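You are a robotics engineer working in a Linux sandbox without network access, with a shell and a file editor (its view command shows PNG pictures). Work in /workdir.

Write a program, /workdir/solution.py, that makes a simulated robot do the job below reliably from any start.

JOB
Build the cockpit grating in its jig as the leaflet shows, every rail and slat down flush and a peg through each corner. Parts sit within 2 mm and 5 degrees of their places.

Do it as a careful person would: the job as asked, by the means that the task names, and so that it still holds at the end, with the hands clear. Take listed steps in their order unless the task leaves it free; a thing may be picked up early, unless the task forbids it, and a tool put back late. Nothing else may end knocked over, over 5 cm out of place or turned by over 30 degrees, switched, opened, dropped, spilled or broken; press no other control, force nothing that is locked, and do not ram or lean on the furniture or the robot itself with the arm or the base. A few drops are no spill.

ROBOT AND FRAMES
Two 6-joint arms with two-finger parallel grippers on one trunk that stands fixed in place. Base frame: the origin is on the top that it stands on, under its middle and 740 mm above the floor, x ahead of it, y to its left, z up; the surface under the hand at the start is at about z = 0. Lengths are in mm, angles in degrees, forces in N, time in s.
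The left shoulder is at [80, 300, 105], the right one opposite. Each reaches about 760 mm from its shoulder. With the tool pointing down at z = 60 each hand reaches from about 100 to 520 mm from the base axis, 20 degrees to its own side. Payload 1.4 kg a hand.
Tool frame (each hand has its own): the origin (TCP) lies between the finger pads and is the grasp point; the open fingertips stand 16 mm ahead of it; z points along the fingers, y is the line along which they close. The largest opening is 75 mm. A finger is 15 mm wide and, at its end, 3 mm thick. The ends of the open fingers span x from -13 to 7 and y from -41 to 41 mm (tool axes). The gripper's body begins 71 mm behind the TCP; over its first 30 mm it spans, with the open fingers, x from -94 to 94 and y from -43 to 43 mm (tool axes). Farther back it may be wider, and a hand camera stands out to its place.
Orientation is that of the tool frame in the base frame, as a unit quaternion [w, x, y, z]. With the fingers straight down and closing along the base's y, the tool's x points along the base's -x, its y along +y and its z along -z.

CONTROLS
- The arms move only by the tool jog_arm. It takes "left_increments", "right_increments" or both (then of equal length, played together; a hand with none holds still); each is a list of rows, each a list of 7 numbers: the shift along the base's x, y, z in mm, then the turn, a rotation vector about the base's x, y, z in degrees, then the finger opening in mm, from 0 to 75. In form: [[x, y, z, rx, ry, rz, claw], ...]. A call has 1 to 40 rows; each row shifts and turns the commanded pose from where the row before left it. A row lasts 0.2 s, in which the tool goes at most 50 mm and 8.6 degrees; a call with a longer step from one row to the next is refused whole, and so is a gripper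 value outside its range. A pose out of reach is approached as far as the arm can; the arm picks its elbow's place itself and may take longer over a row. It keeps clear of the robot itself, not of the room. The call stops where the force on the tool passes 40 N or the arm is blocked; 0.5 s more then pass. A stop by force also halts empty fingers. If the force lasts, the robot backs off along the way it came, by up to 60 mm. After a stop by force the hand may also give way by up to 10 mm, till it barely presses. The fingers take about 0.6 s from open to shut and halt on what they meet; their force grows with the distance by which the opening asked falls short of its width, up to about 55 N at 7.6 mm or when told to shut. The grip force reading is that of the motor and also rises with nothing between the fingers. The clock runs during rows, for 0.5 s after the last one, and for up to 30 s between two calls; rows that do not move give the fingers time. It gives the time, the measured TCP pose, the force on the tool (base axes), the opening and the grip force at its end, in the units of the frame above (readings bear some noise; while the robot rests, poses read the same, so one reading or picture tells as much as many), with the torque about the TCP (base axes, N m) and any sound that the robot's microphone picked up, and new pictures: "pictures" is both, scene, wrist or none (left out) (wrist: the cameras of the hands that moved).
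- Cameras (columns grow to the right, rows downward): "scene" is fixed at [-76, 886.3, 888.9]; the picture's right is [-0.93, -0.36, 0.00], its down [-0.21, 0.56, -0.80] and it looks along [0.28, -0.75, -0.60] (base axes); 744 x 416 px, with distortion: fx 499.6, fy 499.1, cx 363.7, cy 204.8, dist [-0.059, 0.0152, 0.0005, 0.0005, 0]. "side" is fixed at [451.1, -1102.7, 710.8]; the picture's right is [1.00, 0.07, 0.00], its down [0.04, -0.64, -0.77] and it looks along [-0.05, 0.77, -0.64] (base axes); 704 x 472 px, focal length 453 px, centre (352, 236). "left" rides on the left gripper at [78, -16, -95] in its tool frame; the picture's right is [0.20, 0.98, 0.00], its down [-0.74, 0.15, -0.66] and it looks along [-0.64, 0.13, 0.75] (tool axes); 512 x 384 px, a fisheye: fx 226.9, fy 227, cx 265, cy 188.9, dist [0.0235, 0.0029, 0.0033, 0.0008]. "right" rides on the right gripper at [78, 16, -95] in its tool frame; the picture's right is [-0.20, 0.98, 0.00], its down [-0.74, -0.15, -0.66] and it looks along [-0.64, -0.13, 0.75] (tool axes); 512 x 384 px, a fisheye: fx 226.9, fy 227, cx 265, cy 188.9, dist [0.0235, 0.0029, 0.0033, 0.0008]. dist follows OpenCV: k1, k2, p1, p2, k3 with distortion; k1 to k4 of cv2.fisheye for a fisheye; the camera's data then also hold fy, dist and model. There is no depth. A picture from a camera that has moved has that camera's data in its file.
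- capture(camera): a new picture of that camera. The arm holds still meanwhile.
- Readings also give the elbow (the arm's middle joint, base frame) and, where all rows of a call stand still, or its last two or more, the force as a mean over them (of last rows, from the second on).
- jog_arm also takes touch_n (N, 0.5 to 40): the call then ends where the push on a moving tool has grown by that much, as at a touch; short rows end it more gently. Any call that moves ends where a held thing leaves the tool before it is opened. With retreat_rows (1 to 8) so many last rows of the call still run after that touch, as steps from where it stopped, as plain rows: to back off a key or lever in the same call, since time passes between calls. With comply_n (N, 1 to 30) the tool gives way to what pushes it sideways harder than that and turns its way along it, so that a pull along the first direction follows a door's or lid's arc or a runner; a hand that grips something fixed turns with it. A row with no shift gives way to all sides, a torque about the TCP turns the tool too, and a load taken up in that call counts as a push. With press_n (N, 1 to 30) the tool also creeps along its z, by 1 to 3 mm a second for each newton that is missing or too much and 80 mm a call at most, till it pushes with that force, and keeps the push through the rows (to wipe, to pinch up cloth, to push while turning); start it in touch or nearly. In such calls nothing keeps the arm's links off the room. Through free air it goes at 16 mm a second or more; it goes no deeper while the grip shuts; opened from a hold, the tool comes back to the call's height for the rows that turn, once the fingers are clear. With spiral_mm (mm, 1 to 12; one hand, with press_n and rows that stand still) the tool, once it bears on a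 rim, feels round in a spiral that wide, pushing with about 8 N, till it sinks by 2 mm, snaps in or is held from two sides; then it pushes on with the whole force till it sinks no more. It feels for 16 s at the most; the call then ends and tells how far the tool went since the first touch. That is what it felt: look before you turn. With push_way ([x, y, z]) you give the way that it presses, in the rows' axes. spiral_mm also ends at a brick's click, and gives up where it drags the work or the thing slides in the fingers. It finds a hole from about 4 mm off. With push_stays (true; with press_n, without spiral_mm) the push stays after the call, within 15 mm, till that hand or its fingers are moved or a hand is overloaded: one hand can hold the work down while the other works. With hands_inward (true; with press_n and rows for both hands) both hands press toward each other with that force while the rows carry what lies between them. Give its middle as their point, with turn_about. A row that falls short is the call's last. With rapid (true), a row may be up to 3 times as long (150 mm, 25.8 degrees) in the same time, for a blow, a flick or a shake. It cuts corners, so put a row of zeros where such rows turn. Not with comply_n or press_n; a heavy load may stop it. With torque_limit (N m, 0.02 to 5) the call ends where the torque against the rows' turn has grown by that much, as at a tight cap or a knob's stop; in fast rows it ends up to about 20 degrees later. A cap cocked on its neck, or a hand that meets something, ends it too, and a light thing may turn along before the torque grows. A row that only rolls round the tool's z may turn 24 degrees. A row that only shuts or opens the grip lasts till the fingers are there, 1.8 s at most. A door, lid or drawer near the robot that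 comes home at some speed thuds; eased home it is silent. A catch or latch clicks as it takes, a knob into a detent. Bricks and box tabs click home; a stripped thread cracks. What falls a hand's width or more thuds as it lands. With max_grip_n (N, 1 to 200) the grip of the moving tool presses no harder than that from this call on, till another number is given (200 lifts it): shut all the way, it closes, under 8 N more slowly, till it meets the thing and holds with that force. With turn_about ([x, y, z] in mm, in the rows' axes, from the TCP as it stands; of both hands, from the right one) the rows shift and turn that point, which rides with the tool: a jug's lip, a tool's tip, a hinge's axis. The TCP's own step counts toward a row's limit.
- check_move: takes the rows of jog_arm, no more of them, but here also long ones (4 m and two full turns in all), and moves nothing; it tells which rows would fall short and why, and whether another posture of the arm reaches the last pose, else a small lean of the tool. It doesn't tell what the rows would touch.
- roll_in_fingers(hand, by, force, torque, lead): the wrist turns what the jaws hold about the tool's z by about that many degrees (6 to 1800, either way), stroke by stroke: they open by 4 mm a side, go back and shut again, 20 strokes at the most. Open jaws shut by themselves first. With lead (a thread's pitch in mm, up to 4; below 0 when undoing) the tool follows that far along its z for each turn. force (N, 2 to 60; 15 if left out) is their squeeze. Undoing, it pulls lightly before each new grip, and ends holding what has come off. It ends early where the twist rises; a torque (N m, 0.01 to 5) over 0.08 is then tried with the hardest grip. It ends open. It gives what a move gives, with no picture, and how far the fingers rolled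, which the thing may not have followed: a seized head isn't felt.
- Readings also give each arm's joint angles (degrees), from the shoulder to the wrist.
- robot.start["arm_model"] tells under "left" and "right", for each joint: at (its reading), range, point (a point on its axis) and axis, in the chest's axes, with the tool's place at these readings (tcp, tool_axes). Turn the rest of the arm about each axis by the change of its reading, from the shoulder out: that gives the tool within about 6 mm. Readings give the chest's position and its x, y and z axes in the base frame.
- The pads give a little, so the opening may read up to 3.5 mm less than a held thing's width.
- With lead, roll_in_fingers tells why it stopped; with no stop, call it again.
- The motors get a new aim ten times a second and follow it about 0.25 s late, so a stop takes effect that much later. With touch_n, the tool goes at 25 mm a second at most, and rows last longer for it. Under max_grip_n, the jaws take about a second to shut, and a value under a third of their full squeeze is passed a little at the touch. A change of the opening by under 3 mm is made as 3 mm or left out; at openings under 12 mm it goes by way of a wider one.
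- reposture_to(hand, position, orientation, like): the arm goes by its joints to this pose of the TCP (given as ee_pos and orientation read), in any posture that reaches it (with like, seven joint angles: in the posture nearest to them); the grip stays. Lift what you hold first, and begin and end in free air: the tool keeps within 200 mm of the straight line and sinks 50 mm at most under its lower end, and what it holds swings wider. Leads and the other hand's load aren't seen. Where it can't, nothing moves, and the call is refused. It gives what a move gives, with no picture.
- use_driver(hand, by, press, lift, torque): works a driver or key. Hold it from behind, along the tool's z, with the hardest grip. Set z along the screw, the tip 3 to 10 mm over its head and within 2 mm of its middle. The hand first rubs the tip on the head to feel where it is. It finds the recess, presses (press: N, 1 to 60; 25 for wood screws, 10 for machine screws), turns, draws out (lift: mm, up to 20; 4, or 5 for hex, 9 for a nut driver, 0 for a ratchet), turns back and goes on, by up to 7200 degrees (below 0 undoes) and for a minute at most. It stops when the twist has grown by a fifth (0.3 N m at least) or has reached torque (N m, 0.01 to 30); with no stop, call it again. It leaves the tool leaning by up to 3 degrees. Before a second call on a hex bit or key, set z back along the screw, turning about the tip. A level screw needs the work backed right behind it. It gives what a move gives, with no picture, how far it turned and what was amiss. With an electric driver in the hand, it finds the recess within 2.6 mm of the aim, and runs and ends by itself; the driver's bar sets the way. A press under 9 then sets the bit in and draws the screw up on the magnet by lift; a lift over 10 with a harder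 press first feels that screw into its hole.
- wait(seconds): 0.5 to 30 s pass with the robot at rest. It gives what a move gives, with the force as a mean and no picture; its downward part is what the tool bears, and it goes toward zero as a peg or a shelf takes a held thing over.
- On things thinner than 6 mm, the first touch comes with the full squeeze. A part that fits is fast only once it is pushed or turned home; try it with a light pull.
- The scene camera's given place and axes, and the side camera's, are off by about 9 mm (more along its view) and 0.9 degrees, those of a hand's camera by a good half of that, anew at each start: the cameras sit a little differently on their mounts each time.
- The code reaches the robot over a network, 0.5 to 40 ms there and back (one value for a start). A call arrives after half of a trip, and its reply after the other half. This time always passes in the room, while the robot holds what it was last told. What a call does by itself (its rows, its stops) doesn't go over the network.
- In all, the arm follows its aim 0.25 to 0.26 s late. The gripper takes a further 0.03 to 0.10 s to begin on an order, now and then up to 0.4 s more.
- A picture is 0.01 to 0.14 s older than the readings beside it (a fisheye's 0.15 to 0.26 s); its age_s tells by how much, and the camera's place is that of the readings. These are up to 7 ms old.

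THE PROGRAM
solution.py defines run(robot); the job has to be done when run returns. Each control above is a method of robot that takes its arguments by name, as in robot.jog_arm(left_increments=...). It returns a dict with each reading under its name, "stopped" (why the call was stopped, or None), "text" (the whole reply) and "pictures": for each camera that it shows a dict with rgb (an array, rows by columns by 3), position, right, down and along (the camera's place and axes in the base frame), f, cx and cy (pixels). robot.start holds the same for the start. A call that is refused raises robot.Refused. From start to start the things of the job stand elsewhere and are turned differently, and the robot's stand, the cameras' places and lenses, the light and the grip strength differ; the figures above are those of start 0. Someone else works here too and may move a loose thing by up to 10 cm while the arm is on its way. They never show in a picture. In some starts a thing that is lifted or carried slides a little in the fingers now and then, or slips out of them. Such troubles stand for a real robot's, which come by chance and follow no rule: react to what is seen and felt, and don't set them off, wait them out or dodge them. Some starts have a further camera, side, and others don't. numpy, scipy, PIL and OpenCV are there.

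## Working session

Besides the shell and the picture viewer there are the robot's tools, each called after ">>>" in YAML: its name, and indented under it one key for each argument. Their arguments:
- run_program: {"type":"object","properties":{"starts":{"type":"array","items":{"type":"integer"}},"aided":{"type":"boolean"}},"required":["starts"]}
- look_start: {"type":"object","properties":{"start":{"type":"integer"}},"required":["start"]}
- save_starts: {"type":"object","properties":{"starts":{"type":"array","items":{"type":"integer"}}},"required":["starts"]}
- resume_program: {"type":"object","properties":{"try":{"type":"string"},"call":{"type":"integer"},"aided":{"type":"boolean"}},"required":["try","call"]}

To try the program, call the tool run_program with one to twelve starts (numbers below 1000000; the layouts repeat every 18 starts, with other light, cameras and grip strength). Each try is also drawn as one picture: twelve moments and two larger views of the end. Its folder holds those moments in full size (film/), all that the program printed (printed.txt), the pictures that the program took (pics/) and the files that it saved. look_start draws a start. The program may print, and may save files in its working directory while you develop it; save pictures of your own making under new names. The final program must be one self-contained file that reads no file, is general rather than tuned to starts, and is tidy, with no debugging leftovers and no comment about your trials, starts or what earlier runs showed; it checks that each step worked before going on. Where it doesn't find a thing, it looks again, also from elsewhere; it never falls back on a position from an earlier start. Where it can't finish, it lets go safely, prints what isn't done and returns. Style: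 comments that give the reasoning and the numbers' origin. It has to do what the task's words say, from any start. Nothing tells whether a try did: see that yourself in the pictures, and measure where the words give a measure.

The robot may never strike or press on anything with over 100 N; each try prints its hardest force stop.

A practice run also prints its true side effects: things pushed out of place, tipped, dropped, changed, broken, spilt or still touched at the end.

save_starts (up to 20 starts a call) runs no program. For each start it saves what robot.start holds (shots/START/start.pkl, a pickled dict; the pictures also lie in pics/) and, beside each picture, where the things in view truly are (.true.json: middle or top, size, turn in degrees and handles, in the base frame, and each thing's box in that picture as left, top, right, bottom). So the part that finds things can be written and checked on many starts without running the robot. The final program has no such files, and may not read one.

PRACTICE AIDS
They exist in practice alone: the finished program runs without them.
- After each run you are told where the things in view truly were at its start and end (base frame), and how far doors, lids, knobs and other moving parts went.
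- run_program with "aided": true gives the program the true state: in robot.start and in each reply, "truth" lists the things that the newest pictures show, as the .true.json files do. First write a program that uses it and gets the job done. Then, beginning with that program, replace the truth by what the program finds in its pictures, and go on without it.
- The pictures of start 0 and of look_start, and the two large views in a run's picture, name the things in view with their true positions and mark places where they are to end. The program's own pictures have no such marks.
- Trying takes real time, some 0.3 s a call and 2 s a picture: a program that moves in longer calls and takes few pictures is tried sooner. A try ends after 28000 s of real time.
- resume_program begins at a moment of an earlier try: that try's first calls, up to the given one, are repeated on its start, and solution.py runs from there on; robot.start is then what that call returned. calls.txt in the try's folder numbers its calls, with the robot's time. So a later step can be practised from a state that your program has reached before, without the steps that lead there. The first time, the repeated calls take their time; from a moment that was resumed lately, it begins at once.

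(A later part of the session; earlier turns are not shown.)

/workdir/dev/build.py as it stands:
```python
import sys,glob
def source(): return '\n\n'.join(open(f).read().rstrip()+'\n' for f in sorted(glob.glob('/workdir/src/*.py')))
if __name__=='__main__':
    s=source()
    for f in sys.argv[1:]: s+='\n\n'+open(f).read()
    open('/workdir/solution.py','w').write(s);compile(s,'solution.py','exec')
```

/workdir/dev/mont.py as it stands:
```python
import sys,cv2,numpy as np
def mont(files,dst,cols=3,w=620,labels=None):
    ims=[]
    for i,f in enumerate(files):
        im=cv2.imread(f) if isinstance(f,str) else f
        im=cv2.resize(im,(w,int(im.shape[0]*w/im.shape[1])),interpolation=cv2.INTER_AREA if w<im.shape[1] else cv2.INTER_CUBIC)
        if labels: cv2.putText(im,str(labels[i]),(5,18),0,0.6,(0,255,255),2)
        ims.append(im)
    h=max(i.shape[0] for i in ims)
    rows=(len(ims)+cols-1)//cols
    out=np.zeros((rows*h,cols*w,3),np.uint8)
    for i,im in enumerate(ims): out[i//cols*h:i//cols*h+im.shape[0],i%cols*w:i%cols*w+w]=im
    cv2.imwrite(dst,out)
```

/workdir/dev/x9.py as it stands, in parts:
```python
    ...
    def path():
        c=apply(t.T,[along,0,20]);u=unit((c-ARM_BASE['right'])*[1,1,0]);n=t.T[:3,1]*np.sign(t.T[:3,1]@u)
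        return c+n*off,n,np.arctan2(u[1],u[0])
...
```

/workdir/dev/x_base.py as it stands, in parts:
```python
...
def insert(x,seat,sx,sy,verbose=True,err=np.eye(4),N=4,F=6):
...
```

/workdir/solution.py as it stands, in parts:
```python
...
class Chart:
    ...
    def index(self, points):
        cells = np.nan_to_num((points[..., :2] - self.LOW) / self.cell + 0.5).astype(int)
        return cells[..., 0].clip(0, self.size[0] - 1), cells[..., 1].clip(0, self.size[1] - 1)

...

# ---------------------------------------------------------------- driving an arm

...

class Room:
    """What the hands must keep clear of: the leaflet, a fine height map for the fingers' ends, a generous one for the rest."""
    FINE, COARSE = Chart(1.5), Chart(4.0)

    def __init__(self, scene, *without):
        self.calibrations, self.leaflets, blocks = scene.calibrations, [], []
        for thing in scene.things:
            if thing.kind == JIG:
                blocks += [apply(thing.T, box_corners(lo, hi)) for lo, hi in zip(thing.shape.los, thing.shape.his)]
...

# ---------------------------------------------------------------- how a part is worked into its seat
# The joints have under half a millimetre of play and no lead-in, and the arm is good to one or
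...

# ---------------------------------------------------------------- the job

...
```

```bash
cd /workdir && python dev/build.py && md5sum solution.py && python - <<'E'
import tokenize,io,ast
src=open('solution.py').read()
end=src.index('# ---------------------------------------------------------------- the job')
out=[]
for t in tokenize.generate_tokens(io.StringIO(src).readline):
    if t.type==tokenize.COMMENT and not t.string.startswith('# ---') : out.append((t.start[0],t.string[2:]))
for n in ast.walk(ast.parse(src)):
    if isinstance(n,(ast.FunctionDef,ast.ClassDef)) and ast.get_docstring(n) and '\n' in ast.get_docstring(n): out.append((n.lineno,' '.join(ast.get_docstring(n).split())))
arm=src[:src.index('driving an arm')].count('\n'); room=src[:src.index('class Room')].count('\n')-12; fit=src[:src.index('how a part is worked')].count('\n')
print('\n'.join(s for l,s in sorted(out) if l<arm or room<l<fit))
E
```

```text
4fcaa5c3092a96f698746f807b01eeb2  solution.py
Link sizes are those of robot.start["arm_model"]. Joints here are: base turn,
shoulder, elbow, wrist pitch, wrist lean, roll; all zero with the upper arm
upright and the tool pointing down.
The elbow is straight at -76 degrees; close to that the arm's joints no longer follow from the tool's pose.
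Where an arm's tool and camera truly are, given its joint readings. The unknowns are joint offsets, the base's tilt and shift, the camera's mount, the joints' sag under gravity and their backlash. They aren't known beforehand and are learnt from the pictures. USUAL is what this kind of arm measures on average (sag in degrees a N m), and SPREAD how far one may be from that.
Rough masses (kg) and centres of the links after the base, and each one's joint axis.
The parts' outer sizes are the kit's; notches, holes and the jig were measured in
close pictures. A bar lies along its x with its underside at z = 0.
Each material's colour on a face that looks up, and the shade of that face, of the
four upright ones and of a bore's wall.
Both kinds of rail have their pockets on their +y side.
A finger's cross-sections in the tool frame, from tip to root: z, x from, x to, thickness.
The point of a fingertip that a picture shows as its apex; y counts outward from the pad.
Where the shut fingers touch a flat top.
A thing believed to lie a little under the bench's top still covers it.
a profile's pixels across an edge
the cameras' blur, in half pixels
the reach of the last, finest pass
The fisheye's picture ends in a circle of about 262 pixels.
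For each pixel how much it looks like bench, any wood, teak, pale wood, a pale streak and paper (0 to 255). The fingers are neutral grey, which takes out the colour cast. Against them the two colour ratios sum to -0.4 on the bench, 0.45 to 0.75 on pale wood and 0.85 to 1.1 on teak, the less the more the wood shines. Only pale wood has the second above the first, by 0.1 to 0.2.
On the jig's board, a lying peg shows only by being a tenth brighter than the pale wood round it.
Edges seen end-on say nothing; of the rest one per 2.5 pixels and direction is enough.
A side that is seen at a slant or faces a lamp shines. That is less usual, so it counts for less.
Soft shadows bias a match, so once the edge is found each side takes the colour it shows.
Where the colour changes, that is a surer sign than the brightness.
4e-4 is the power that grain alone gives a profile.
Move the camera and the targets till their edges match the picture. `covariance` is that of the twists of camera and targets, in this order; the edges are sought within so many of its deviations at first. Riders move along with the camera. Returns the edges, with the twists and their new covariance, or None if nothing is in view.
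Neighbouring points err alike, so six of them count as one.
The pixels of both fingertips, or None. The fingers are dark and stay put in the picture, so the brightest of several pictures shows them as two clean wedges.
A fingertip is under 12 pixels wide.
A long rail weighs 1.3 N, by how far it pulls the arm down.
Whether it has failed to go into a seat.
Between flat pads it can pivot, and slide two ways.
What the calibration leaves unexplained in a camera's pose, anew in each picture.
The test for a slide takes the camera's pose as given.
For each cell how much it looks like this stuff at all of these heights; 0.5 where unseen. What stands upright covers its cell at each height, whereas its slanted image beside the cell doesn't. Near views from above count most. Screens are tall things that hide the bench.
Lay a template on each centre at each angle; the best score (0 to 1) of each, and its pose. A template's rows are x, y, layer and weight, which is negative where the layer is to be empty.
Tilt and shift the jig till its board covers the pale pixels, by breeding from the best draws. An uncalibrated camera is some degrees off, too far for the edges to be told from their neighbours'.
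The pictures bear out 0.7 to 1 of the edges of a thing that is there, and up to 0.45 of one that isn't.
A fit that is a quarter turn off can have a merit of 1.45, so such fits must agree with a better one.
The template is least sure of the card's place along its length.
Look for the things of the kit that are absent, in what the known ones leave unexplained. Returns up to eight places where something wooden seems to be that couldn't be made out, the likeliest last.
Score, kind, size, place and the resting poses of that size, for all that matches a template. `stuffs` is what tells the thing from the bench, from the board and, if it may lie on one, from a bar.
All kinds and postures near the best match that it doesn't lead by much are its rivals.
How much each pixel speaks for a bar that isn't known. Teak that no known thing accounts for does, and any other colour speaks against it. On known teak it goes by the known things' edges, which a bar that lies on top would hide.
Its middle is among the places with the most evidence within half its length.
The generous map also lifts a bar that only lies close beside something.
Teak on teak, a bar's ends hardly show, so the best are tried farther along their length as well.
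Balls of 40 mm along the forearm and the wrist: the link, and the place in it.
the post between the arms
Other benches with things on them adjoin this one, and a wall runs behind it.
The arm doesn't stand in its own way.
Leant by over 70 degrees, the hand would lie on the bench.
With the elbow nearly straight the hand ends up to 5 mm off its aim.
Room beside a finger and along it, the gap that this allows, and what less room would cost.
Someone may have stood a peg anywhere. The ends of the way are given, so no more room than theirs is asked.
A load is carried low, so that it wouldn't fall far.
The parts' places in the jig's frame, in the leaflet's order; the rails' pockets face inward.
What it costs to pick a part up and set it down once more, in the units of `Room.rate`.
The middle of the pads' ends lies this high on a peg's axis, so that they hold the 14 mm that stay above the rails.
A part to fetch; the hand, and the part's turn, grip and width; the places where it may go, the cost of going on
from each, the numbers of the seats that lead the list; points to keep away from; and its lean when let go.
The ways to hold a kind of part, and the part's symmetries. A grip is a tool pose in the part's frame, a width, a cost, and a further cost for seating the part with it.
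The hand can pitch by just a right angle, so a lying peg can be stood up only if it is taken at
one end of that range, -44 or 58. With the other grips it is laid where there is room for that.
The fingertips reach 4.3 mm past its axis, and too far down it for seating.
One that has rolled against something is taken by its two ends, with its axis at one of the pads' edges.
A far bar may be within reach only at the very end of its top.
Ways to swing a bar round with a fingertip: its motions, and for each the tip's possible ways with their costs. A bar pushed at d from its middle turns about the point at d - sqrt(d^2 + l^2), with l half its length.
A leant finger has to come down well behind the bar to hook it.
Finds the cheapest way for a part to a seat, by way of free spots on the bench if need be. One arm seldom reaches both a part and the jig with the same grip: bearers lie on the other arm's side, rails may face the wrong way and far parts can only be taken by their near end.
Where a hand's fingertips were when something went wrong, and how the hand was turned.
The lower finger can't open downward, and the bar's edge is to touch down before it does.
Where to take the load as it is really held: its pose there, the fingers' gap, and the seat's number or None. Fingers that reach too deep may stop it up to `lift` short of the ground.
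The fingers cover the picture's lower half, so the place is put 18 degrees above its middle.
```

```bash
cd /workdir && cp solution.py /tmp/solution_final.py; grep -c "development tracer" solution.py; tail -4 solution.py
```

```text
0


def run(robot):
    Job(robot).run()
```

>>> run_program:
  starts: [98,99,100,101,102,103,104,105,106,107,108,109]
  aided: false

```text
start 98: the program ran to its end; ended at 874 s after 465 calls; force stops 0; side effects: none; picture: runs/042_start98/film.png
truly, at the start (base frame, mm): long rail middle [219.0, -50.0, 10.0], turned -178.0 degrees; long rail middle [279.0, 11.0, 10.0], turned 2.0 degrees; short rail middle [0.0, -477.0, 10.0], turned 112.0 degrees; short rail middle [186.0, -425.0, 10.0], turned 80.0 degrees; corner peg middle [427.0, -539.0, 17.0], turned 114.0 degrees; corner peg middle [582.0, -606.0, 17.0], turned -115.0 degrees; corner peg middle [154.0, -593.0, 17.0], turned 99.0 degrees; corner peg middle [142.0, -560.0, 17.0], turned 177.0 degrees; long bearer middle [322.0, 64.0, 10.0], turned 2.0 degrees; long bearer middle [238.0, 113.0, 10.0], turned 2.0 degrees; long bearer middle [278.0, 295.0, 10.0], turned -167.0 degrees; cross slat middle [249.0, -411.0, 10.0], turned -92.0 degrees; cross slat middle [311.0, -465.0, 10.0], turned -79.0 degrees; cross slat middle [403.0, -702.0, 10.0], turned 34.0 degrees; cross slat middle [370.0, -429.0, 10.0], turned 95.0 degrees; cross slat middle [517.0, -523.0, 10.0], turned -87.0 degrees
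truly, at the end (base frame, mm): long rail middle [295.0, -99.0, 22.0], turned -180.0 degrees; long rail middle [296.0, -280.0, 22.0], turned 0.0 degrees; short rail middle [428.0, -189.0, 22.0], turned 90.0 degrees; short rail middle [163.0, -190.0, 22.0], turned -90.0 degrees; corner peg middle [163.0, -100.0, 29.0], turned -146.0 degrees; corner peg middle [163.0, -280.0, 29.0], turned -10.0 degrees; corner peg middle [427.0, -100.0, 29.0], turned -166.0 degrees; corner peg middle [427.0, -280.0, 29.0], turned -117.0 degrees; long bearer middle [296.0, -148.0, 22.0], turned 0.0 degrees; long bearer middle [296.0, -231.0, 22.0], turned 0.0 degrees; long bearer middle [296.0, -189.0, 22.0], turned 0.0 degrees; cross slat middle [212.0, -190.0, 22.0], turned 90.0 degrees; cross slat middle [296.0, -190.0, 22.0], turned 90.0 degrees; cross slat middle [253.0, -190.0, 22.0], turned 90.0 degrees; cross slat middle [380.0, -190.0, 22.0], turned 90.0 degrees; cross slat middle [338.0, -190.0, 22.0], turned 90.0 degrees
Setback: the long bearer slipped out
The grating is built.

start 99: the program ran to its end; ended at 895 s after 510 calls; force stops 0; side effects: none; picture: runs/042_start99/film.png
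truly, at the start (base frame, mm): long rail middle [360.0, -86.0, 10.0], turned -6.0 degrees; long rail middle [371.0, 5.0, 10.0], turned -1.0 degrees; short rail middle [174.0, -376.0, 10.0], turned -106.0 degrees; short rail middle [269.0, -468.0, 10.0], turned 99.0 degrees; corner peg middle [491.0, -563.0, 17.0], turned -80.0 degrees; corner peg middle [317.0, -694.0, 17.0], turned 84.0 degrees; corner peg middle [524.0, -483.0, 17.0], turned 125.0 degrees; corner peg middle [339.0, -560.0, 17.0], turned 15.0 degrees; long bearer middle [395.0, 52.0, 10.0], turned 0.0 degrees; long bearer middle [384.0, 94.0, 10.0], turned 3.0 degrees; long bearer middle [408.0, 230.0, 10.0], turned 169.0 degrees; cross slat middle [375.0, -469.0, 10.0], turned -92.0 degrees; cross slat middle [428.0, -496.0, 10.0], turned -94.0 degrees; cross slat middle [646.0, -606.0, 10.0], turned 164.0 degrees; cross slat middle [430.0, -727.0, 10.0], turned 168.0 degrees; cross slat middle [663.0, -532.0, 10.0], turned 10.0 degrees
truly, at the end (base frame, mm): long rail middle [396.0, -331.0, 22.0], turned 0.0 degrees; long rail middle [395.0, -150.0, 22.0], turned -180.0 degrees; short rail middle [263.0, -241.0, 22.0], turned -90.0 degrees; short rail middle [528.0, -240.0, 22.0], turned 90.0 degrees; corner peg middle [527.0, -149.0, 29.0], turned -28.0 degrees; corner peg middle [263.0, -331.0, 29.0], turned 131.0 degrees; corner peg middle [263.0, -151.0, 29.0], turned 176.0 degrees; corner peg middle [528.0, -330.0, 29.0], turned 105.0 degrees; long bearer middle [396.0, -198.0, 22.0], turned 0.0 degrees; long bearer middle [396.0, -282.0, 22.0], turned 0.0 degrees; long bearer middle [396.0, -240.0, 22.0], turned -180.0 degrees; cross slat middle [480.0, -240.0, 22.0], turned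 -90.0 degrees; cross slat middle [438.0, -240.0, 22.0], turned -90.0 degrees; cross slat middle [354.0, -240.0, 22.0], turned -90.0 degrees; cross slat middle [396.0, -240.0, 22.0], turned -90.0 degrees; cross slat middle [312.0, -241.0, 22.0], turned 90.0 degrees
The grating is built.

start 100: the program ran to its end; ended at 1169 s after 613 calls; force stops 0; side effects: none; picture: runs/042_start100/film.png
truly, at the start (base frame, mm): long rail middle [417.0, 353.0, 10.0], turned -178.0 degrees; long rail middle [266.0, 441.0, 10.0], turned 172.0 degrees; short rail middle [146.0, 59.0, 10.0], turned -97.0 degrees; short rail middle [250.0, -11.0, 10.0], turned 110.0 degrees; corner peg middle [559.0, -316.0, 17.0], turned -140.0 degrees; corner peg middle [580.0, -249.0, 17.0], turned 72.0 degrees; corner peg middle [409.0, -52.0, 17.0], turned -93.0 degrees; corner peg middle [403.0, -268.0, 17.0], turned 69.0 degrees; long bearer middle [389.0, 514.0, 10.0], turned 2.0 degrees; long bearer middle [400.0, 571.0, 10.0], turned 6.0 degrees; long bearer middle [483.0, 714.0, 10.0], turned -47.0 degrees; cross slat middle [354.0, -39.0, 10.0], turned -75.0 degrees; cross slat middle [688.0, -106.0, 10.0], turned 126.0 degrees; cross slat middle [462.0, -24.0, 10.0], turned -96.0 degrees; cross slat middle [528.0, -39.0, 10.0], turned -91.0 degrees; cross slat middle [565.0, -45.0, 10.0], turned -90.0 degrees
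truly, at the end (base frame, mm): long rail middle [396.0, 119.0, 22.0], turned 0.0 degrees; long rail middle [395.0, 300.0, 22.0], turned -180.0 degrees; short rail middle [528.0, 210.0, 22.0], turned 90.0 degrees; short rail middle [263.0, 210.0, 22.0], turned -90.0 degrees; corner peg middle [527.0, 300.0, 29.0], turned -1.0 degrees; corner peg middle [263.0, 300.0, 29.0], turned -149.0 degrees; corner peg middle [528.0, 120.0, 29.0], turned -71.0 degrees; corner peg middle [263.0, 120.0, 29.0], turned 130.0 degrees; long bearer middle [396.0, 167.0, 22.0], turned 0.0 degrees; long bearer middle [396.0, 251.0, 22.0], turned 0.0 degrees; long bearer middle [396.0, 209.0, 22.0], turned -180.0 degrees; cross slat middle [480.0, 210.0, 22.0], turned 90.0 degrees; cross slat middle [353.0, 209.0, 22.0], turned -90.0 degrees; cross slat middle [438.0, 210.0, 22.0], turned -90.0 degrees; cross slat middle [312.0, 210.0, 22.0], turned -90.0 degrees; cross slat middle [396.0, 210.0, 22.0], turned 90.0 degrees
Setback: the fingers were held up
The grating is built.

start 101: the program ran to its end; ended at 935 s after 512 calls; force stops 0; side effects: none; picture: runs/042_start101/film.png
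truly, at the start (base frame, mm): long rail middle [385.0, -45.0, 10.0], turned 2.0 degrees; long rail middle [360.0, 45.0, 10.0], turned 5.0 degrees; short rail middle [223.0, -469.0, 10.0], turned -89.0 degrees; short rail middle [294.0, -487.0, 10.0], turned 93.0 degrees; corner peg middle [216.0, -309.0, 17.0], turned -54.0 degrees; corner peg middle [369.0, -318.0, 17.0], turned -58.0 degrees; corner peg middle [410.0, -649.0, 17.0], turned 58.0 degrees; corner peg middle [616.0, -646.0, 17.0], turned -30.0 degrees; long bearer middle [398.0, 106.0, 10.0], turned 1.0 degrees; long bearer middle [307.0, 158.0, 10.0], turned -4.0 degrees; long bearer middle [283.0, 221.0, 10.0], turned 5.0 degrees; cross slat middle [364.0, -443.0, 10.0], turned -97.0 degrees; cross slat middle [418.0, -455.0, 10.0], turned -94.0 degrees; cross slat middle [465.0, -428.0, 10.0], turned -91.0 degrees; cross slat middle [528.0, -442.0, 10.0], turned -98.0 degrees; cross slat middle [707.0, -467.0, 10.0], turned 79.0 degrees
truly, at the end (base frame, mm): long rail middle [395.0, -100.0, 22.0], turned -180.0 degrees; long rail middle [396.0, -281.0, 22.0], turned 0.0 degrees; short rail middle [528.0, -190.0, 22.0], turned 90.0 degrees; short rail middle [263.0, -191.0, 22.0], turned -90.0 degrees; corner peg middle [263.0, -100.0, 29.0], turned -7.0 degrees; corner peg middle [263.0, -281.0, 29.0], turned -47.0 degrees; corner peg middle [528.0, -280.0, 29.0], turned 101.0 degrees; corner peg middle [527.0, -100.0, 29.0], turned 13.0 degrees; long bearer middle [395.0, -190.0, 22.0], turned 0.0 degrees; long bearer middle [395.0, -149.0, 22.0], turned 0.0 degrees; long bearer middle [395.0, -232.0, 22.0], turned 0.0 degrees; cross slat middle [396.0, -191.0, 22.0], turned 90.0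 degrees; cross slat middle [438.0, -190.0, 22.0], turned -90.0 degrees; cross slat middle [480.0, -190.0, 22.0], turned -90.0 degrees; cross slat middle [354.0, -191.0, 22.0], turned 90.0 degrees; cross slat middle [312.0, -191.0, 22.0], turned 90.0 degrees
Setback: something has been moved
The grating is built.

start 102: the program ran to its end; ended at 884 s after 495 calls; force stops 0; side effects: none; picture: runs/042_start102/film.png
truly, at the start (base frame, mm): long rail middle [357.0, -25.0, 10.0], turned 173.0 degrees; long rail middle [395.0, 44.0, 10.0], turned 0.0 degrees; short rail middle [139.0, -524.0, 10.0], turned -160.0 degrees; short rail middle [313.0, -459.0, 10.0], turned 90.0 degrees; corner peg middle [374.0, -328.0, 17.0], turned -37.0 degrees; corner peg middle [238.0, -384.0, 17.0], turned 79.0 degrees; corner peg middle [667.0, -527.0, 17.0], turned 132.0 degrees; corner peg middle [417.0, -383.0, 17.0], turned 118.0 degrees; long bearer middle [413.0, 115.0, 10.0], turned -4.0 degrees; long bearer middle [270.0, 315.0, 10.0], turned -25.0 degrees; long bearer middle [357.0, 204.0, 10.0], turned 0.0 degrees; cross slat middle [368.0, -441.0, 10.0], turned -94.0 degrees; cross slat middle [467.0, -388.0, 11.0], turned 81.0 degrees; cross slat middle [538.0, -693.0, 10.0], turned -180.0 degrees; cross slat middle [515.0, -445.0, 10.0], turned -90.0 degrees; cross slat middle [587.0, -465.0, 10.0], turned -78.0 degrees
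truly, at the end (base frame, mm): long rail middle [395.0, -99.0, 22.0], turned 180.0 degrees; long rail middle [396.0, -280.0, 22.0], turned 0.0 degrees; short rail middle [263.0, -190.0, 22.0], turned -90.0 degrees; short rail middle [528.0, -190.0, 22.0], turned 90.0 degrees; corner peg middle [263.0, -100.0, 29.0], turned 6.0 degrees; corner peg middle [263.0, -280.0, 29.0], turned 105.0 degrees; corner peg middle [527.0, -100.0, 29.0], turned 179.0 degrees; corner peg middle [528.0, -280.0, 29.0], turned 129.0 degrees; long bearer middle [395.0, -190.0, 22.0], turned 0.0 degrees; long bearer middle [396.0, -232.0, 22.0], turned 180.0 degrees; long bearer middle [395.0, -148.0, 22.0], turned 0.0 degrees; cross slat middle [438.0, -190.0, 22.0], turned 90.0 degrees; cross slat middle [396.0, -190.0, 22.0], turned 90.0 degrees; cross slat middle [311.0, -189.0, 22.0], turned -90.0 degrees; cross slat middle [480.0, -190.0, 22.0], turned 90.0 degrees; cross slat middle [354.0, -190.0, 22.0], turned 90.0 degrees
The grating is built.

start 103: the program ran to its end; ended at 928 s after 525 calls; force stops 0; side effects: none; picture: runs/042_start103/film.png
truly, at the start (base frame, mm): long rail middle [361.0, -59.0, 10.0], turned -179.0 degrees; long rail middle [383.0, 7.0, 10.0], turned 0.0 degrees; short rail middle [91.0, -533.0, 10.0], turned 10.0 degrees; short rail middle [275.0, -532.0, 10.0], turned 63.0 degrees; corner peg middle [611.0, -561.0, 17.0], turned 89.0 degrees; corner peg middle [266.0, -728.0, 17.0], turned -18.0 degrees; corner peg middle [535.0, -368.0, 17.0], turned -64.0 degrees; corner peg middle [363.0, -384.0, 17.0], turned 19.0 degrees; long bearer middle [426.0, 56.0, 10.0], turned -2.0 degrees; long bearer middle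 [441.0, 129.0, 10.0], turned 1.0 degrees; long bearer middle [345.0, 207.0, 10.0], turned -161.0 degrees; cross slat middle [589.0, -782.0, 10.0], turned -43.0 degrees; cross slat middle [411.0, -494.0, 10.0], turned -95.0 degrees; cross slat middle [468.0, -508.0, 10.0], turned -96.0 degrees; cross slat middle [516.0, -479.0, 10.0], turned -91.0 degrees; cross slat middle [565.0, -495.0, 10.0], turned -90.0 degrees
truly, at the end (base frame, mm): long rail middle [395.0, -149.0, 22.0], turned 180.0 degrees; long rail middle [394.0, -330.0, 22.0], turned 0.0 degrees; short rail middle [527.0, -240.0, 22.0], turned 90.0 degrees; short rail middle [262.0, -240.0, 22.0], turned -90.0 degrees; corner peg middle [527.0, -150.0, 29.0], turned 166.0 degrees; corner peg middle [263.0, -150.0, 29.0], turned 89.0 degrees; corner peg middle [527.0, -330.0, 29.0], turned -57.0 degrees; corner peg middle [262.0, -330.0, 29.0], turned 20.0 degrees; long bearer middle [394.0, -198.0, 22.0], turned 0.0 degrees; long bearer middle [394.0, -282.0, 22.0], turned 0.0 degrees; long bearer middle [394.0, -240.0, 22.0], turned 180.0 degrees; cross slat middle [352.0, -240.0, 22.0], turned 90.0 degrees; cross slat middle [478.0, -240.0, 22.0], turned -90.0 degrees; cross slat middle [436.0, -240.0, 22.0], turned -90.0 degrees; cross slat middle [394.0, -240.0, 22.0], turned 90.0 degrees; cross slat middle [310.0, -240.0, 22.0], turned -90.0 degrees
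Setback: something has been moved
Setback: the fingers were held up
The grating is built.

start 104: the program ran to its end; ended at 889 s after 495 calls; force stops 0; side effects: none; picture: runs/042_start104/film.png
truly, at the start (base frame, mm): long rail middle [392.0, -20.0, 10.0], turned -174.0 degrees; long rail middle [402.0, 56.0, 10.0], turned 180.0 degrees; short rail middle [244.0, -429.0, 10.0], turned -92.0 degrees; short rail middle [324.0, -426.0, 10.0], turned 85.0 degrees; corner peg middle [611.0, -582.0, 17.0], turned -22.0 degrees; corner peg middle [235.0, -575.0, 17.0], turned 88.0 degrees; corner peg middle [569.0, -419.0, 17.0], turned 104.0 degrees; corner peg middle [443.0, -530.0, 17.0], turned 32.0 degrees; long bearer middle [374.0, 134.0, 10.0], turned 4.0 degrees; long bearer middle [395.0, 338.0, 10.0], turned 169.0 degrees; long bearer middle [429.0, 220.0, 10.0], turned -1.0 degrees; cross slat middle [150.0, -370.0, 10.0], turned 79.0 degrees; cross slat middle [395.0, -455.0, 10.0], turned -96.0 degrees; cross slat middle [384.0, -699.0, 10.0], turned -5.0 degrees; cross slat middle [504.0, -401.0, 10.0], turned 90.0 degrees; cross slat middle [685.0, -505.0, 10.0], turned -169.0 degrees
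truly, at the end (base frame, mm): long rail middle [395.0, -281.0, 22.0], turned 0.0 degrees; long rail middle [395.0, -100.0, 22.0], turned -180.0 degrees; short rail middle [263.0, -191.0, 22.0], turned -90.0 degrees; short rail middle [528.0, -191.0, 22.0], turned 90.0 degrees; corner peg middle [527.0, -281.0, 29.0], turned 18.0 degrees; corner peg middle [263.0, -101.0, 29.0], turned -160.0 degrees; corner peg middle [527.0, -101.0, 29.0], turned 147.0 degrees; corner peg middle [263.0, -281.0, 29.0], turned 73.0 degrees; long bearer middle [395.0, -191.0, 22.0], turned 0.0 degrees; long bearer middle [395.0, -233.0, 22.0], turned 0.0 degrees; long bearer middle [395.0, -149.0, 22.0], turned 0.0 degrees; cross slat middle [312.0, -191.0, 22.0], turned 90.0 degrees; cross slat middle [438.0, -191.0, 22.0], turned -90.0 degrees; cross slat middle [396.0, -190.0, 22.0], turned 90.0 degrees; cross slat middle [480.0, -191.0, 22.0], turned -90.0 degrees; cross slat middle [354.0, -191.0, 22.0], turned -90.0 degrees
The grating is built.

start 105: the program ran to its end; ended at 891 s after 471 calls; force stops 0; side effects: none; picture: runs/042_start105/film.png
truly, at the start (base frame, mm): long rail middle [380.0, 75.0, 10.0], turned 175.0 degrees; long rail middle [354.0, 158.0, 10.0], turned -1.0 degrees; short rail middle [247.0, -352.0, 10.0], turned -90.0 degrees; short rail middle [307.0, -371.0, 10.0], turned 92.0 degrees; corner peg middle [695.0, -340.0, 17.0], turned -149.0 degrees; corner peg middle [527.0, -534.0, 17.0], turned 171.0 degrees; corner peg middle [663.0, -410.0, 17.0], turned -38.0 degrees; corner peg middle [518.0, -219.0, 17.0], turned 105.0 degrees; long bearer middle [358.0, 209.0, 10.0], turned 0.0 degrees; long bearer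 middle [368.0, 265.0, 10.0], turned -8.0 degrees; long bearer middle [524.0, 367.0, 10.0], turned 9.0 degrees; cross slat middle [175.0, -286.0, 10.0], turned 108.0 degrees; cross slat middle [388.0, -309.0, 10.0], turned 98.0 degrees; cross slat middle [438.0, -344.0, 10.0], turned -89.0 degrees; cross slat middle [487.0, -357.0, 10.0], turned 89.0 degrees; cross slat middle [568.0, -358.0, 10.0], turned -99.0 degrees
truly, at the end (base frame, mm): long rail middle [394.0, 1.0, 22.0], turned 180.0 degrees; long rail middle [395.0, -180.0, 22.0], turned 0.0 degrees; short rail middle [527.0, -90.0, 22.0], turned 90.0 degrees; short rail middle [262.0, -90.0, 22.0], turned -90.0 degrees; corner peg middle [263.0, -180.0, 29.0], turned -111.0 degrees; corner peg middle [527.0, -180.0, 29.0], turned -140.0 degrees; corner peg middle [527.0, 0.0, 29.0], turned 5.0 degrees; corner peg middle [262.0, 0.0, 29.0], turned 146.0 degrees; long bearer middle [394.0, -47.0, 22.0], turned 0.0 degrees; long bearer middle [394.0, -131.0, 22.0], turned 0.0 degrees; long bearer middle [394.0, -89.0, 22.0], turned 0.0 degrees; cross slat middle [310.0, -89.0, 22.0], turned -90.0 degrees; cross slat middle [394.0, -90.0, 22.0], turned -90.0 degrees; cross slat middle [436.0, -90.0, 22.0], turned 90.0 degrees; cross slat middle [478.0, -90.0, 22.0], turned -90.0 degrees; cross slat middle [352.0, -89.0, 22.0], turned -90.0 degrees
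The grating is built.

start 106: the program ran to its end; ended at 1094 s after 572 calls; force stops 0; side effects: none; picture: runs/042_start106/film.png
truly, at the start (base frame, mm): long rail middle [361.0, -26.0, 10.0], turned -175.0 degrees; long rail middle [394.0, 48.0, 10.0], turned 0.0 degrees; short rail middle [254.0, -457.0, 10.0], turned -89.0 degrees; short rail middle [338.0, -458.0, 10.0], turned 87.0 degrees; corner peg middle [587.0, -472.0, 17.0], turned 38.0 degrees; corner peg middle [335.0, -643.0, 17.0], turned 96.0 degrees; corner peg middle [518.0, -338.0, 17.0], turned -32.0 degrees; corner peg middle [458.0, -533.0, 17.0], turned -171.0 degrees; long bearer middle [417.0, 99.0, 10.0], turned 0.0 degrees; long bearer middle [416.0, 173.0, 10.0], turned 17.0 degrees; long bearer middle [488.0, 301.0, 10.0], turned 167.0 degrees; cross slat middle [464.0, -707.0, 10.0], turned -34.0 degrees; cross slat middle [177.0, -371.0, 10.0], turned 99.0 degrees; cross slat middle [431.0, -423.0, 10.0], turned 59.0 degrees; cross slat middle [530.0, -462.0, 10.0], turned 89.0 degrees; cross slat middle [662.0, -527.0, 10.0], turned -117.0 degrees
truly, at the end (base frame, mm): long rail middle [395.0, -100.0, 22.0], turned -180.0 degrees; long rail middle [396.0, -281.0, 22.0], turned 0.0 degrees; short rail middle [263.0, -191.0, 22.0], turned -90.0 degrees; short rail middle [528.0, -190.0, 22.0], turned 90.0 degrees; corner peg middle [527.0, -100.0, 29.0], turned 81.0 degrees; corner peg middle [527.0, -281.0, 29.0], turned -171.0 degrees; corner peg middle [263.0, -100.0, 29.0], turned 24.0 degrees; corner peg middle [263.0, -281.0, 29.0], turned -136.0 degrees; long bearer middle [395.0, -149.0, 22.0], turned 0.0 degrees; long bearer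 middle [396.0, -191.0, 22.0], turned 0.0 degrees; long bearer middle [396.0, -233.0, 22.0], turned -180.0 degrees; cross slat middle [395.0, -191.0, 22.0], turned 90.0 degrees; cross slat middle [353.0, -191.0, 22.0], turned -90.0 degrees; cross slat middle [437.0, -191.0, 22.0], turned 90.0 degrees; cross slat middle [479.0, -191.0, 22.0], turned -90.0 degrees; cross slat middle [312.0, -191.0, 22.0], turned -90.0 degrees
Setback: something has been moved
Setback: the part doesn't go in
The grating is built.

start 107: the program ran to its end; ended at 929 s after 515 calls; force stops 0; side effects: none; picture: runs/042_start107/film.png
truly, at the start (base frame, mm): long rail middle [383.0, -29.0, 10.0], turned 175.0 degrees; long rail middle [399.0, 53.0, 10.0], turned -1.0 degrees; short rail middle [119.0, -512.0, 10.0], turned -20.0 degrees; short rail middle [290.0, -422.0, 10.0], turned 94.0 degrees; corner peg middle [313.0, -680.0, 17.0], turned -60.0 degrees; corner peg middle [652.0, -518.0, 17.0], turned -87.0 degrees; corner peg middle [355.0, -733.0, 17.0], turned 83.0 degrees; corner peg middle [349.0, -532.0, 17.0], turned 114.0 degrees; long bearer middle [273.0, 116.0, 10.0], turned 1.0 degrees; long bearer middle [395.0, 153.0, 10.0], turned 0.0 degrees; long bearer middle [321.0, 235.0, 10.0], turned -8.0 degrees; cross slat middle [399.0, -400.0, 10.0], turned -95.0 degrees; cross slat middle [434.0, -642.0, 10.0], turned -4.0 degrees; cross slat middle [456.0, -446.0, 10.0], turned -82.0 degrees; cross slat middle [613.0, -648.0, 10.0], turned 98.0 degrees; cross slat middle [655.0, -430.0, 10.0], turned -18.0 degrees
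truly, at the end (base frame, mm): long rail middle [396.0, -99.0, 22.0], turned -180.0 degrees; long rail middle [395.0, -280.0, 22.0], turned 0.0 degrees; short rail middle [528.0, -190.0, 22.0], turned 90.0 degrees; short rail middle [263.0, -190.0, 22.0], turned -90.0 degrees; corner peg middle [263.0, -280.0, 29.0], turned -3.0 degrees; corner peg middle [528.0, -100.0, 29.0], turned -105.0 degrees; corner peg middle [527.0, -280.0, 29.0], turned 146.0 degrees; corner peg middle [263.0, -100.0, 29.0], turned -157.0 degrees; long bearer middle [396.0, -148.0, 22.0], turned 0.0 degrees; long bearer middle [396.0, -190.0, 22.0], turned 0.0 degrees; long bearer middle [395.0, -232.0, 22.0], turned 0.0 degrees; cross slat middle [396.0, -190.0, 22.0], turned -90.0 degrees; cross slat middle [480.0, -190.0, 22.0], turned 90.0 degrees; cross slat middle [312.0, -190.0, 22.0], turned 90.0 degrees; cross slat middle [353.0, -189.0, 22.0], turned -90.0 degrees; cross slat middle [438.0, -190.0, 22.0], turned 90.0 degrees
The grating is built.

start 108: the program ran to its end; ended at 1119 s after 587 calls; force stops 0; side effects: none; picture: runs/042_start108/film.png
truly, at the start (base frame, mm): long rail middle [365.0, -28.0, 10.0], turned -177.0 degrees; long rail middle [399.0, 43.0, 10.0], turned -4.0 degrees; short rail middle [165.0, -489.0, 10.0], turned -41.0 degrees; short rail middle [312.0, -486.0, 10.0], turned -94.0 degrees; corner peg middle [218.0, -277.0, 17.0], turned -162.0 degrees; corner peg middle [394.0, -623.0, 17.0], turned 140.0 degrees; corner peg middle [243.0, -615.0, 17.0], turned 78.0 degrees; corner peg middle [552.0, -656.0, 17.0], turned -15.0 degrees; long bearer middle [495.0, 136.0, 10.0], turned 7.0 degrees; long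 bearer middle [483.0, 202.0, 10.0], turned 3.0 degrees; long bearer middle [319.0, 312.0, 10.0], turned -177.0 degrees; cross slat middle [753.0, -488.0, 10.0], turned 78.0 degrees; cross slat middle [440.0, -700.0, 10.0], turned 20.0 degrees; cross slat middle [450.0, -422.0, 10.0], turned -81.0 degrees; cross slat middle [529.0, -407.0, 10.0], turned 91.0 degrees; cross slat middle [386.0, -466.0, 10.0], turned 81.0 degrees
truly, at the end (base frame, mm): long rail middle [395.0, -100.0, 22.0], turned -180.0 degrees; long rail middle [395.0, -281.0, 22.0], turned 0.0 degrees; short rail middle [263.0, -191.0, 22.0], turned -90.0 degrees; short rail middle [528.0, -190.0, 22.0], turned 90.0 degrees; corner peg middle [263.0, -281.0, 29.0], turned -165.0 degrees; corner peg middle [527.0, -280.0, 29.0], turned -175.0 degrees; corner peg middle [263.0, -100.0, 29.0], turned 177.0 degrees; corner peg middle [527.0, -100.0, 29.0], turned 40.0 degrees; long bearer middle [395.0, -232.0, 22.0], turned 0.0 degrees; long bearer middle [395.0, -148.0, 22.0], turned 0.0 degrees; long bearer middle [395.0, -190.0, 22.0], turned -180.0 degrees; cross slat middle [311.0, -191.0, 22.0], turned -90.0 degrees; cross slat middle [480.0, -190.0, 22.0], turned 90.0 degrees; cross slat middle [354.0, -191.0, 22.0], turned 90.0 degrees; cross slat middle [396.0, -191.0, 22.0], turned -90.0 degrees; cross slat middle [438.0, -191.0, 22.0], turned -90.0 degrees
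Setback: something has been moved
Setback: the part doesn't go in
The grating is built.

start 109: the program ran to its end; ended at 929 s after 502 calls; force stops 0; side effects: none; picture: runs/042_start109/film.png
truly, at the start (base frame, mm): long rail middle [342.0, -27.0, 10.0], turned 180.0 degrees; long rail middle [321.0, 54.0, 10.0], turned 171.0 degrees; short rail middle [160.0, -504.0, 10.0], turned 162.0 degrees; short rail middle [204.0, -332.0, 10.0], turned 83.0 degrees; corner peg middle [550.0, -457.0, 17.0], turned -19.0 degrees; corner peg middle [514.0, -336.0, 17.0], turned 97.0 degrees; corner peg middle [440.0, -316.0, 17.0], turned 110.0 degrees; corner peg middle [568.0, -692.0, 17.0], turned -111.0 degrees; long bearer middle [479.0, 313.0, 10.0], turned -171.0 degrees; long bearer middle [337.0, 155.0, 10.0], turned 4.0 degrees; long bearer middle [361.0, 216.0, 10.0], turned 1.0 degrees; cross slat middle [363.0, -396.0, 11.0], turned -100.0 degrees; cross slat middle [442.0, -441.0, 10.0], turned -101.0 degrees; cross slat middle [250.0, -641.0, 10.0], turned -158.0 degrees; cross slat middle [504.0, -454.0, 10.0], turned -90.0 degrees; cross slat middle [611.0, -495.0, 10.0], turned 86.0 degrees
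truly, at the end (base frame, mm): long rail middle [396.0, -281.0, 22.0], turned 0.0 degrees; long rail middle [396.0, -100.0, 22.0], turned -180.0 degrees; short rail middle [263.0, -191.0, 22.0], turned -90.0 degrees; short rail middle [528.0, -190.0, 22.0], turned 90.0 degrees; corner peg middle [527.0, -280.0, 29.0], turned -12.0 degrees; corner peg middle [263.0, -280.0, 29.0], turned 111.0 degrees; corner peg middle [263.0, -100.0, 29.0], turned 152.0 degrees; corner peg middle [527.0, -100.0, 29.0], turned -14.0 degrees; long bearer middle [396.0, -233.0, 22.0], turned -180.0 degrees; long bearer middle [396.0, -191.0, 22.0], turned 0.0 degrees; long bearer middle [396.0, -149.0, 22.0], turned 0.0 degrees; cross slat middle [312.0, -190.0, 22.0], turned 90.0 degrees; cross slat middle [396.0, -191.0, 22.0], turned 90.0 degrees; cross slat middle [438.0, -190.0, 22.0], turned -90.0 degrees; cross slat middle [480.0, -190.0, 22.0], turned 90.0 degrees; cross slat middle [354.0, -191.0, 22.0], turned 90.0 degrees
The grating is built.
```

```bash
cd /workdir && md5sum solution.py runs/042_start98/solution.py runs/042_start109/solution.py; cat runs/042_start*/printed.txt | sort | uniq -c; python - <<'E'
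import sys,glob; sys.path.insert(0,'dev')
from mont import mont
ns=list(range(98,110))
fs=[sorted(glob.glob(f'runs/042_start{n}/pics/*.png'))[-2] for n in ns]
mont(fs,'/tmp/a.png',4,400,ns)
E
```

```text
4fcaa5c3092a96f698746f807b01eeb2  solution.py
4fcaa5c3092a96f698746f807b01eeb2  runs/042_start98/solution.py
4fcaa5c3092a96f698746f807b01eeb2  runs/042_start109/solution.py
      4 Setback: something has been moved
      2 Setback: the fingers were held up
      1 Setback: the long bearer slipped out
      2 Setback: the part doesn't go in
     12 The grating is built.
```

View /tmp/a.png

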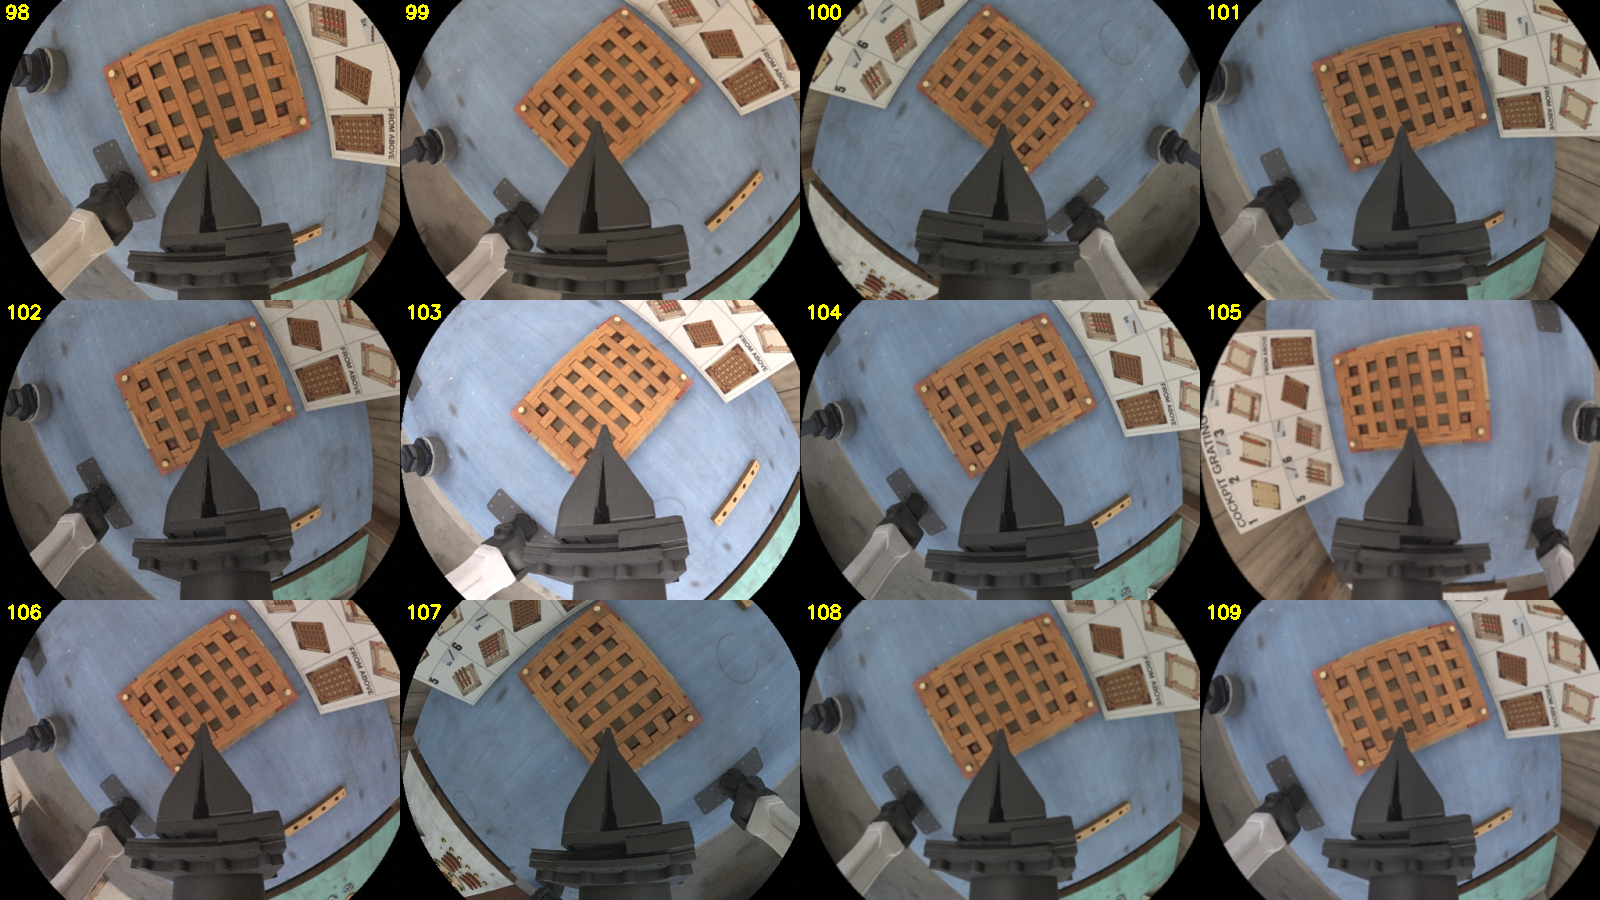

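View /workdir/runs/042_start100/film.png

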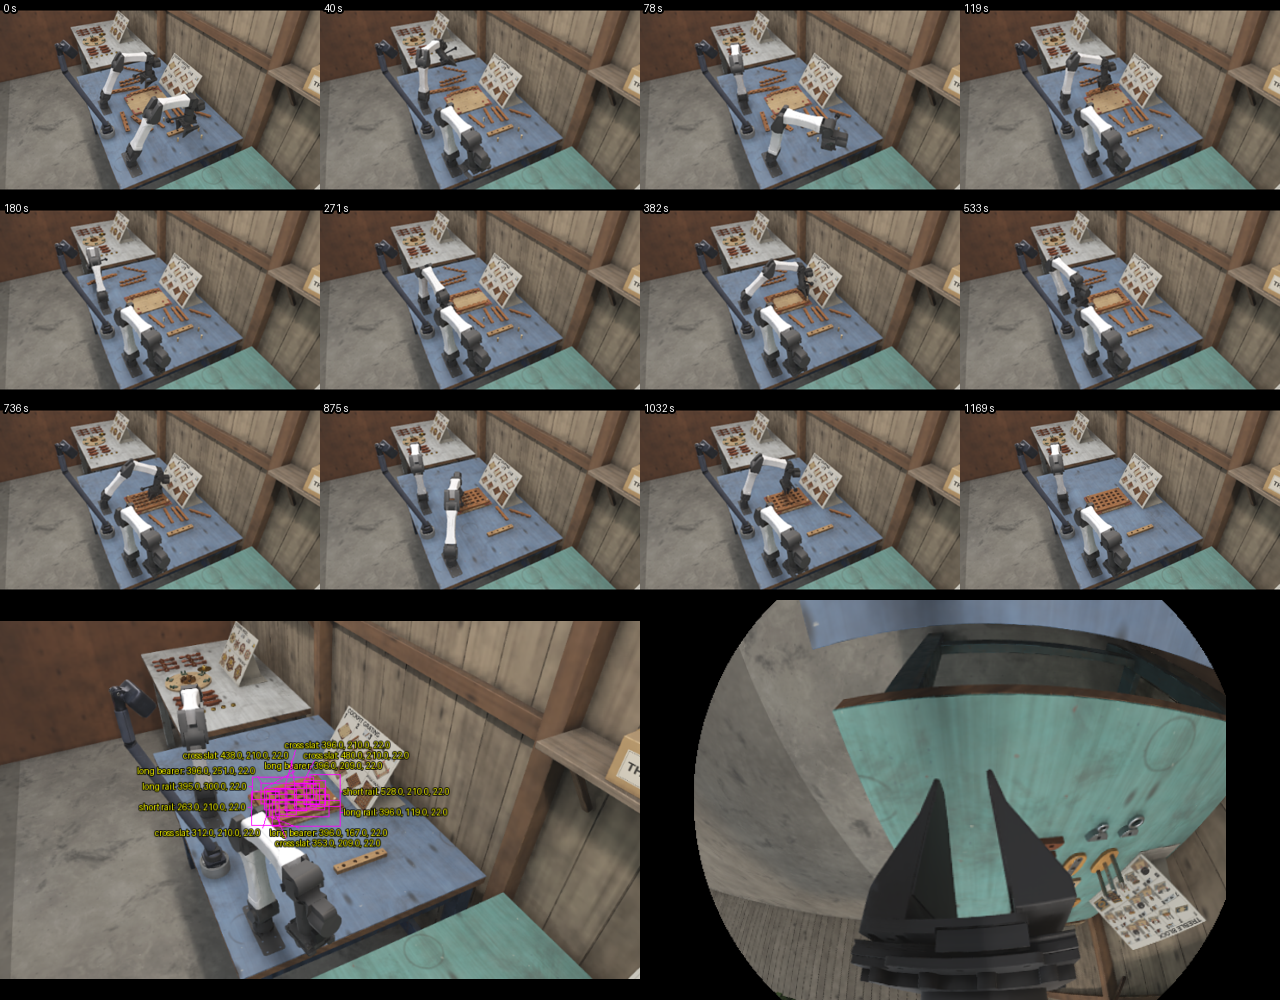

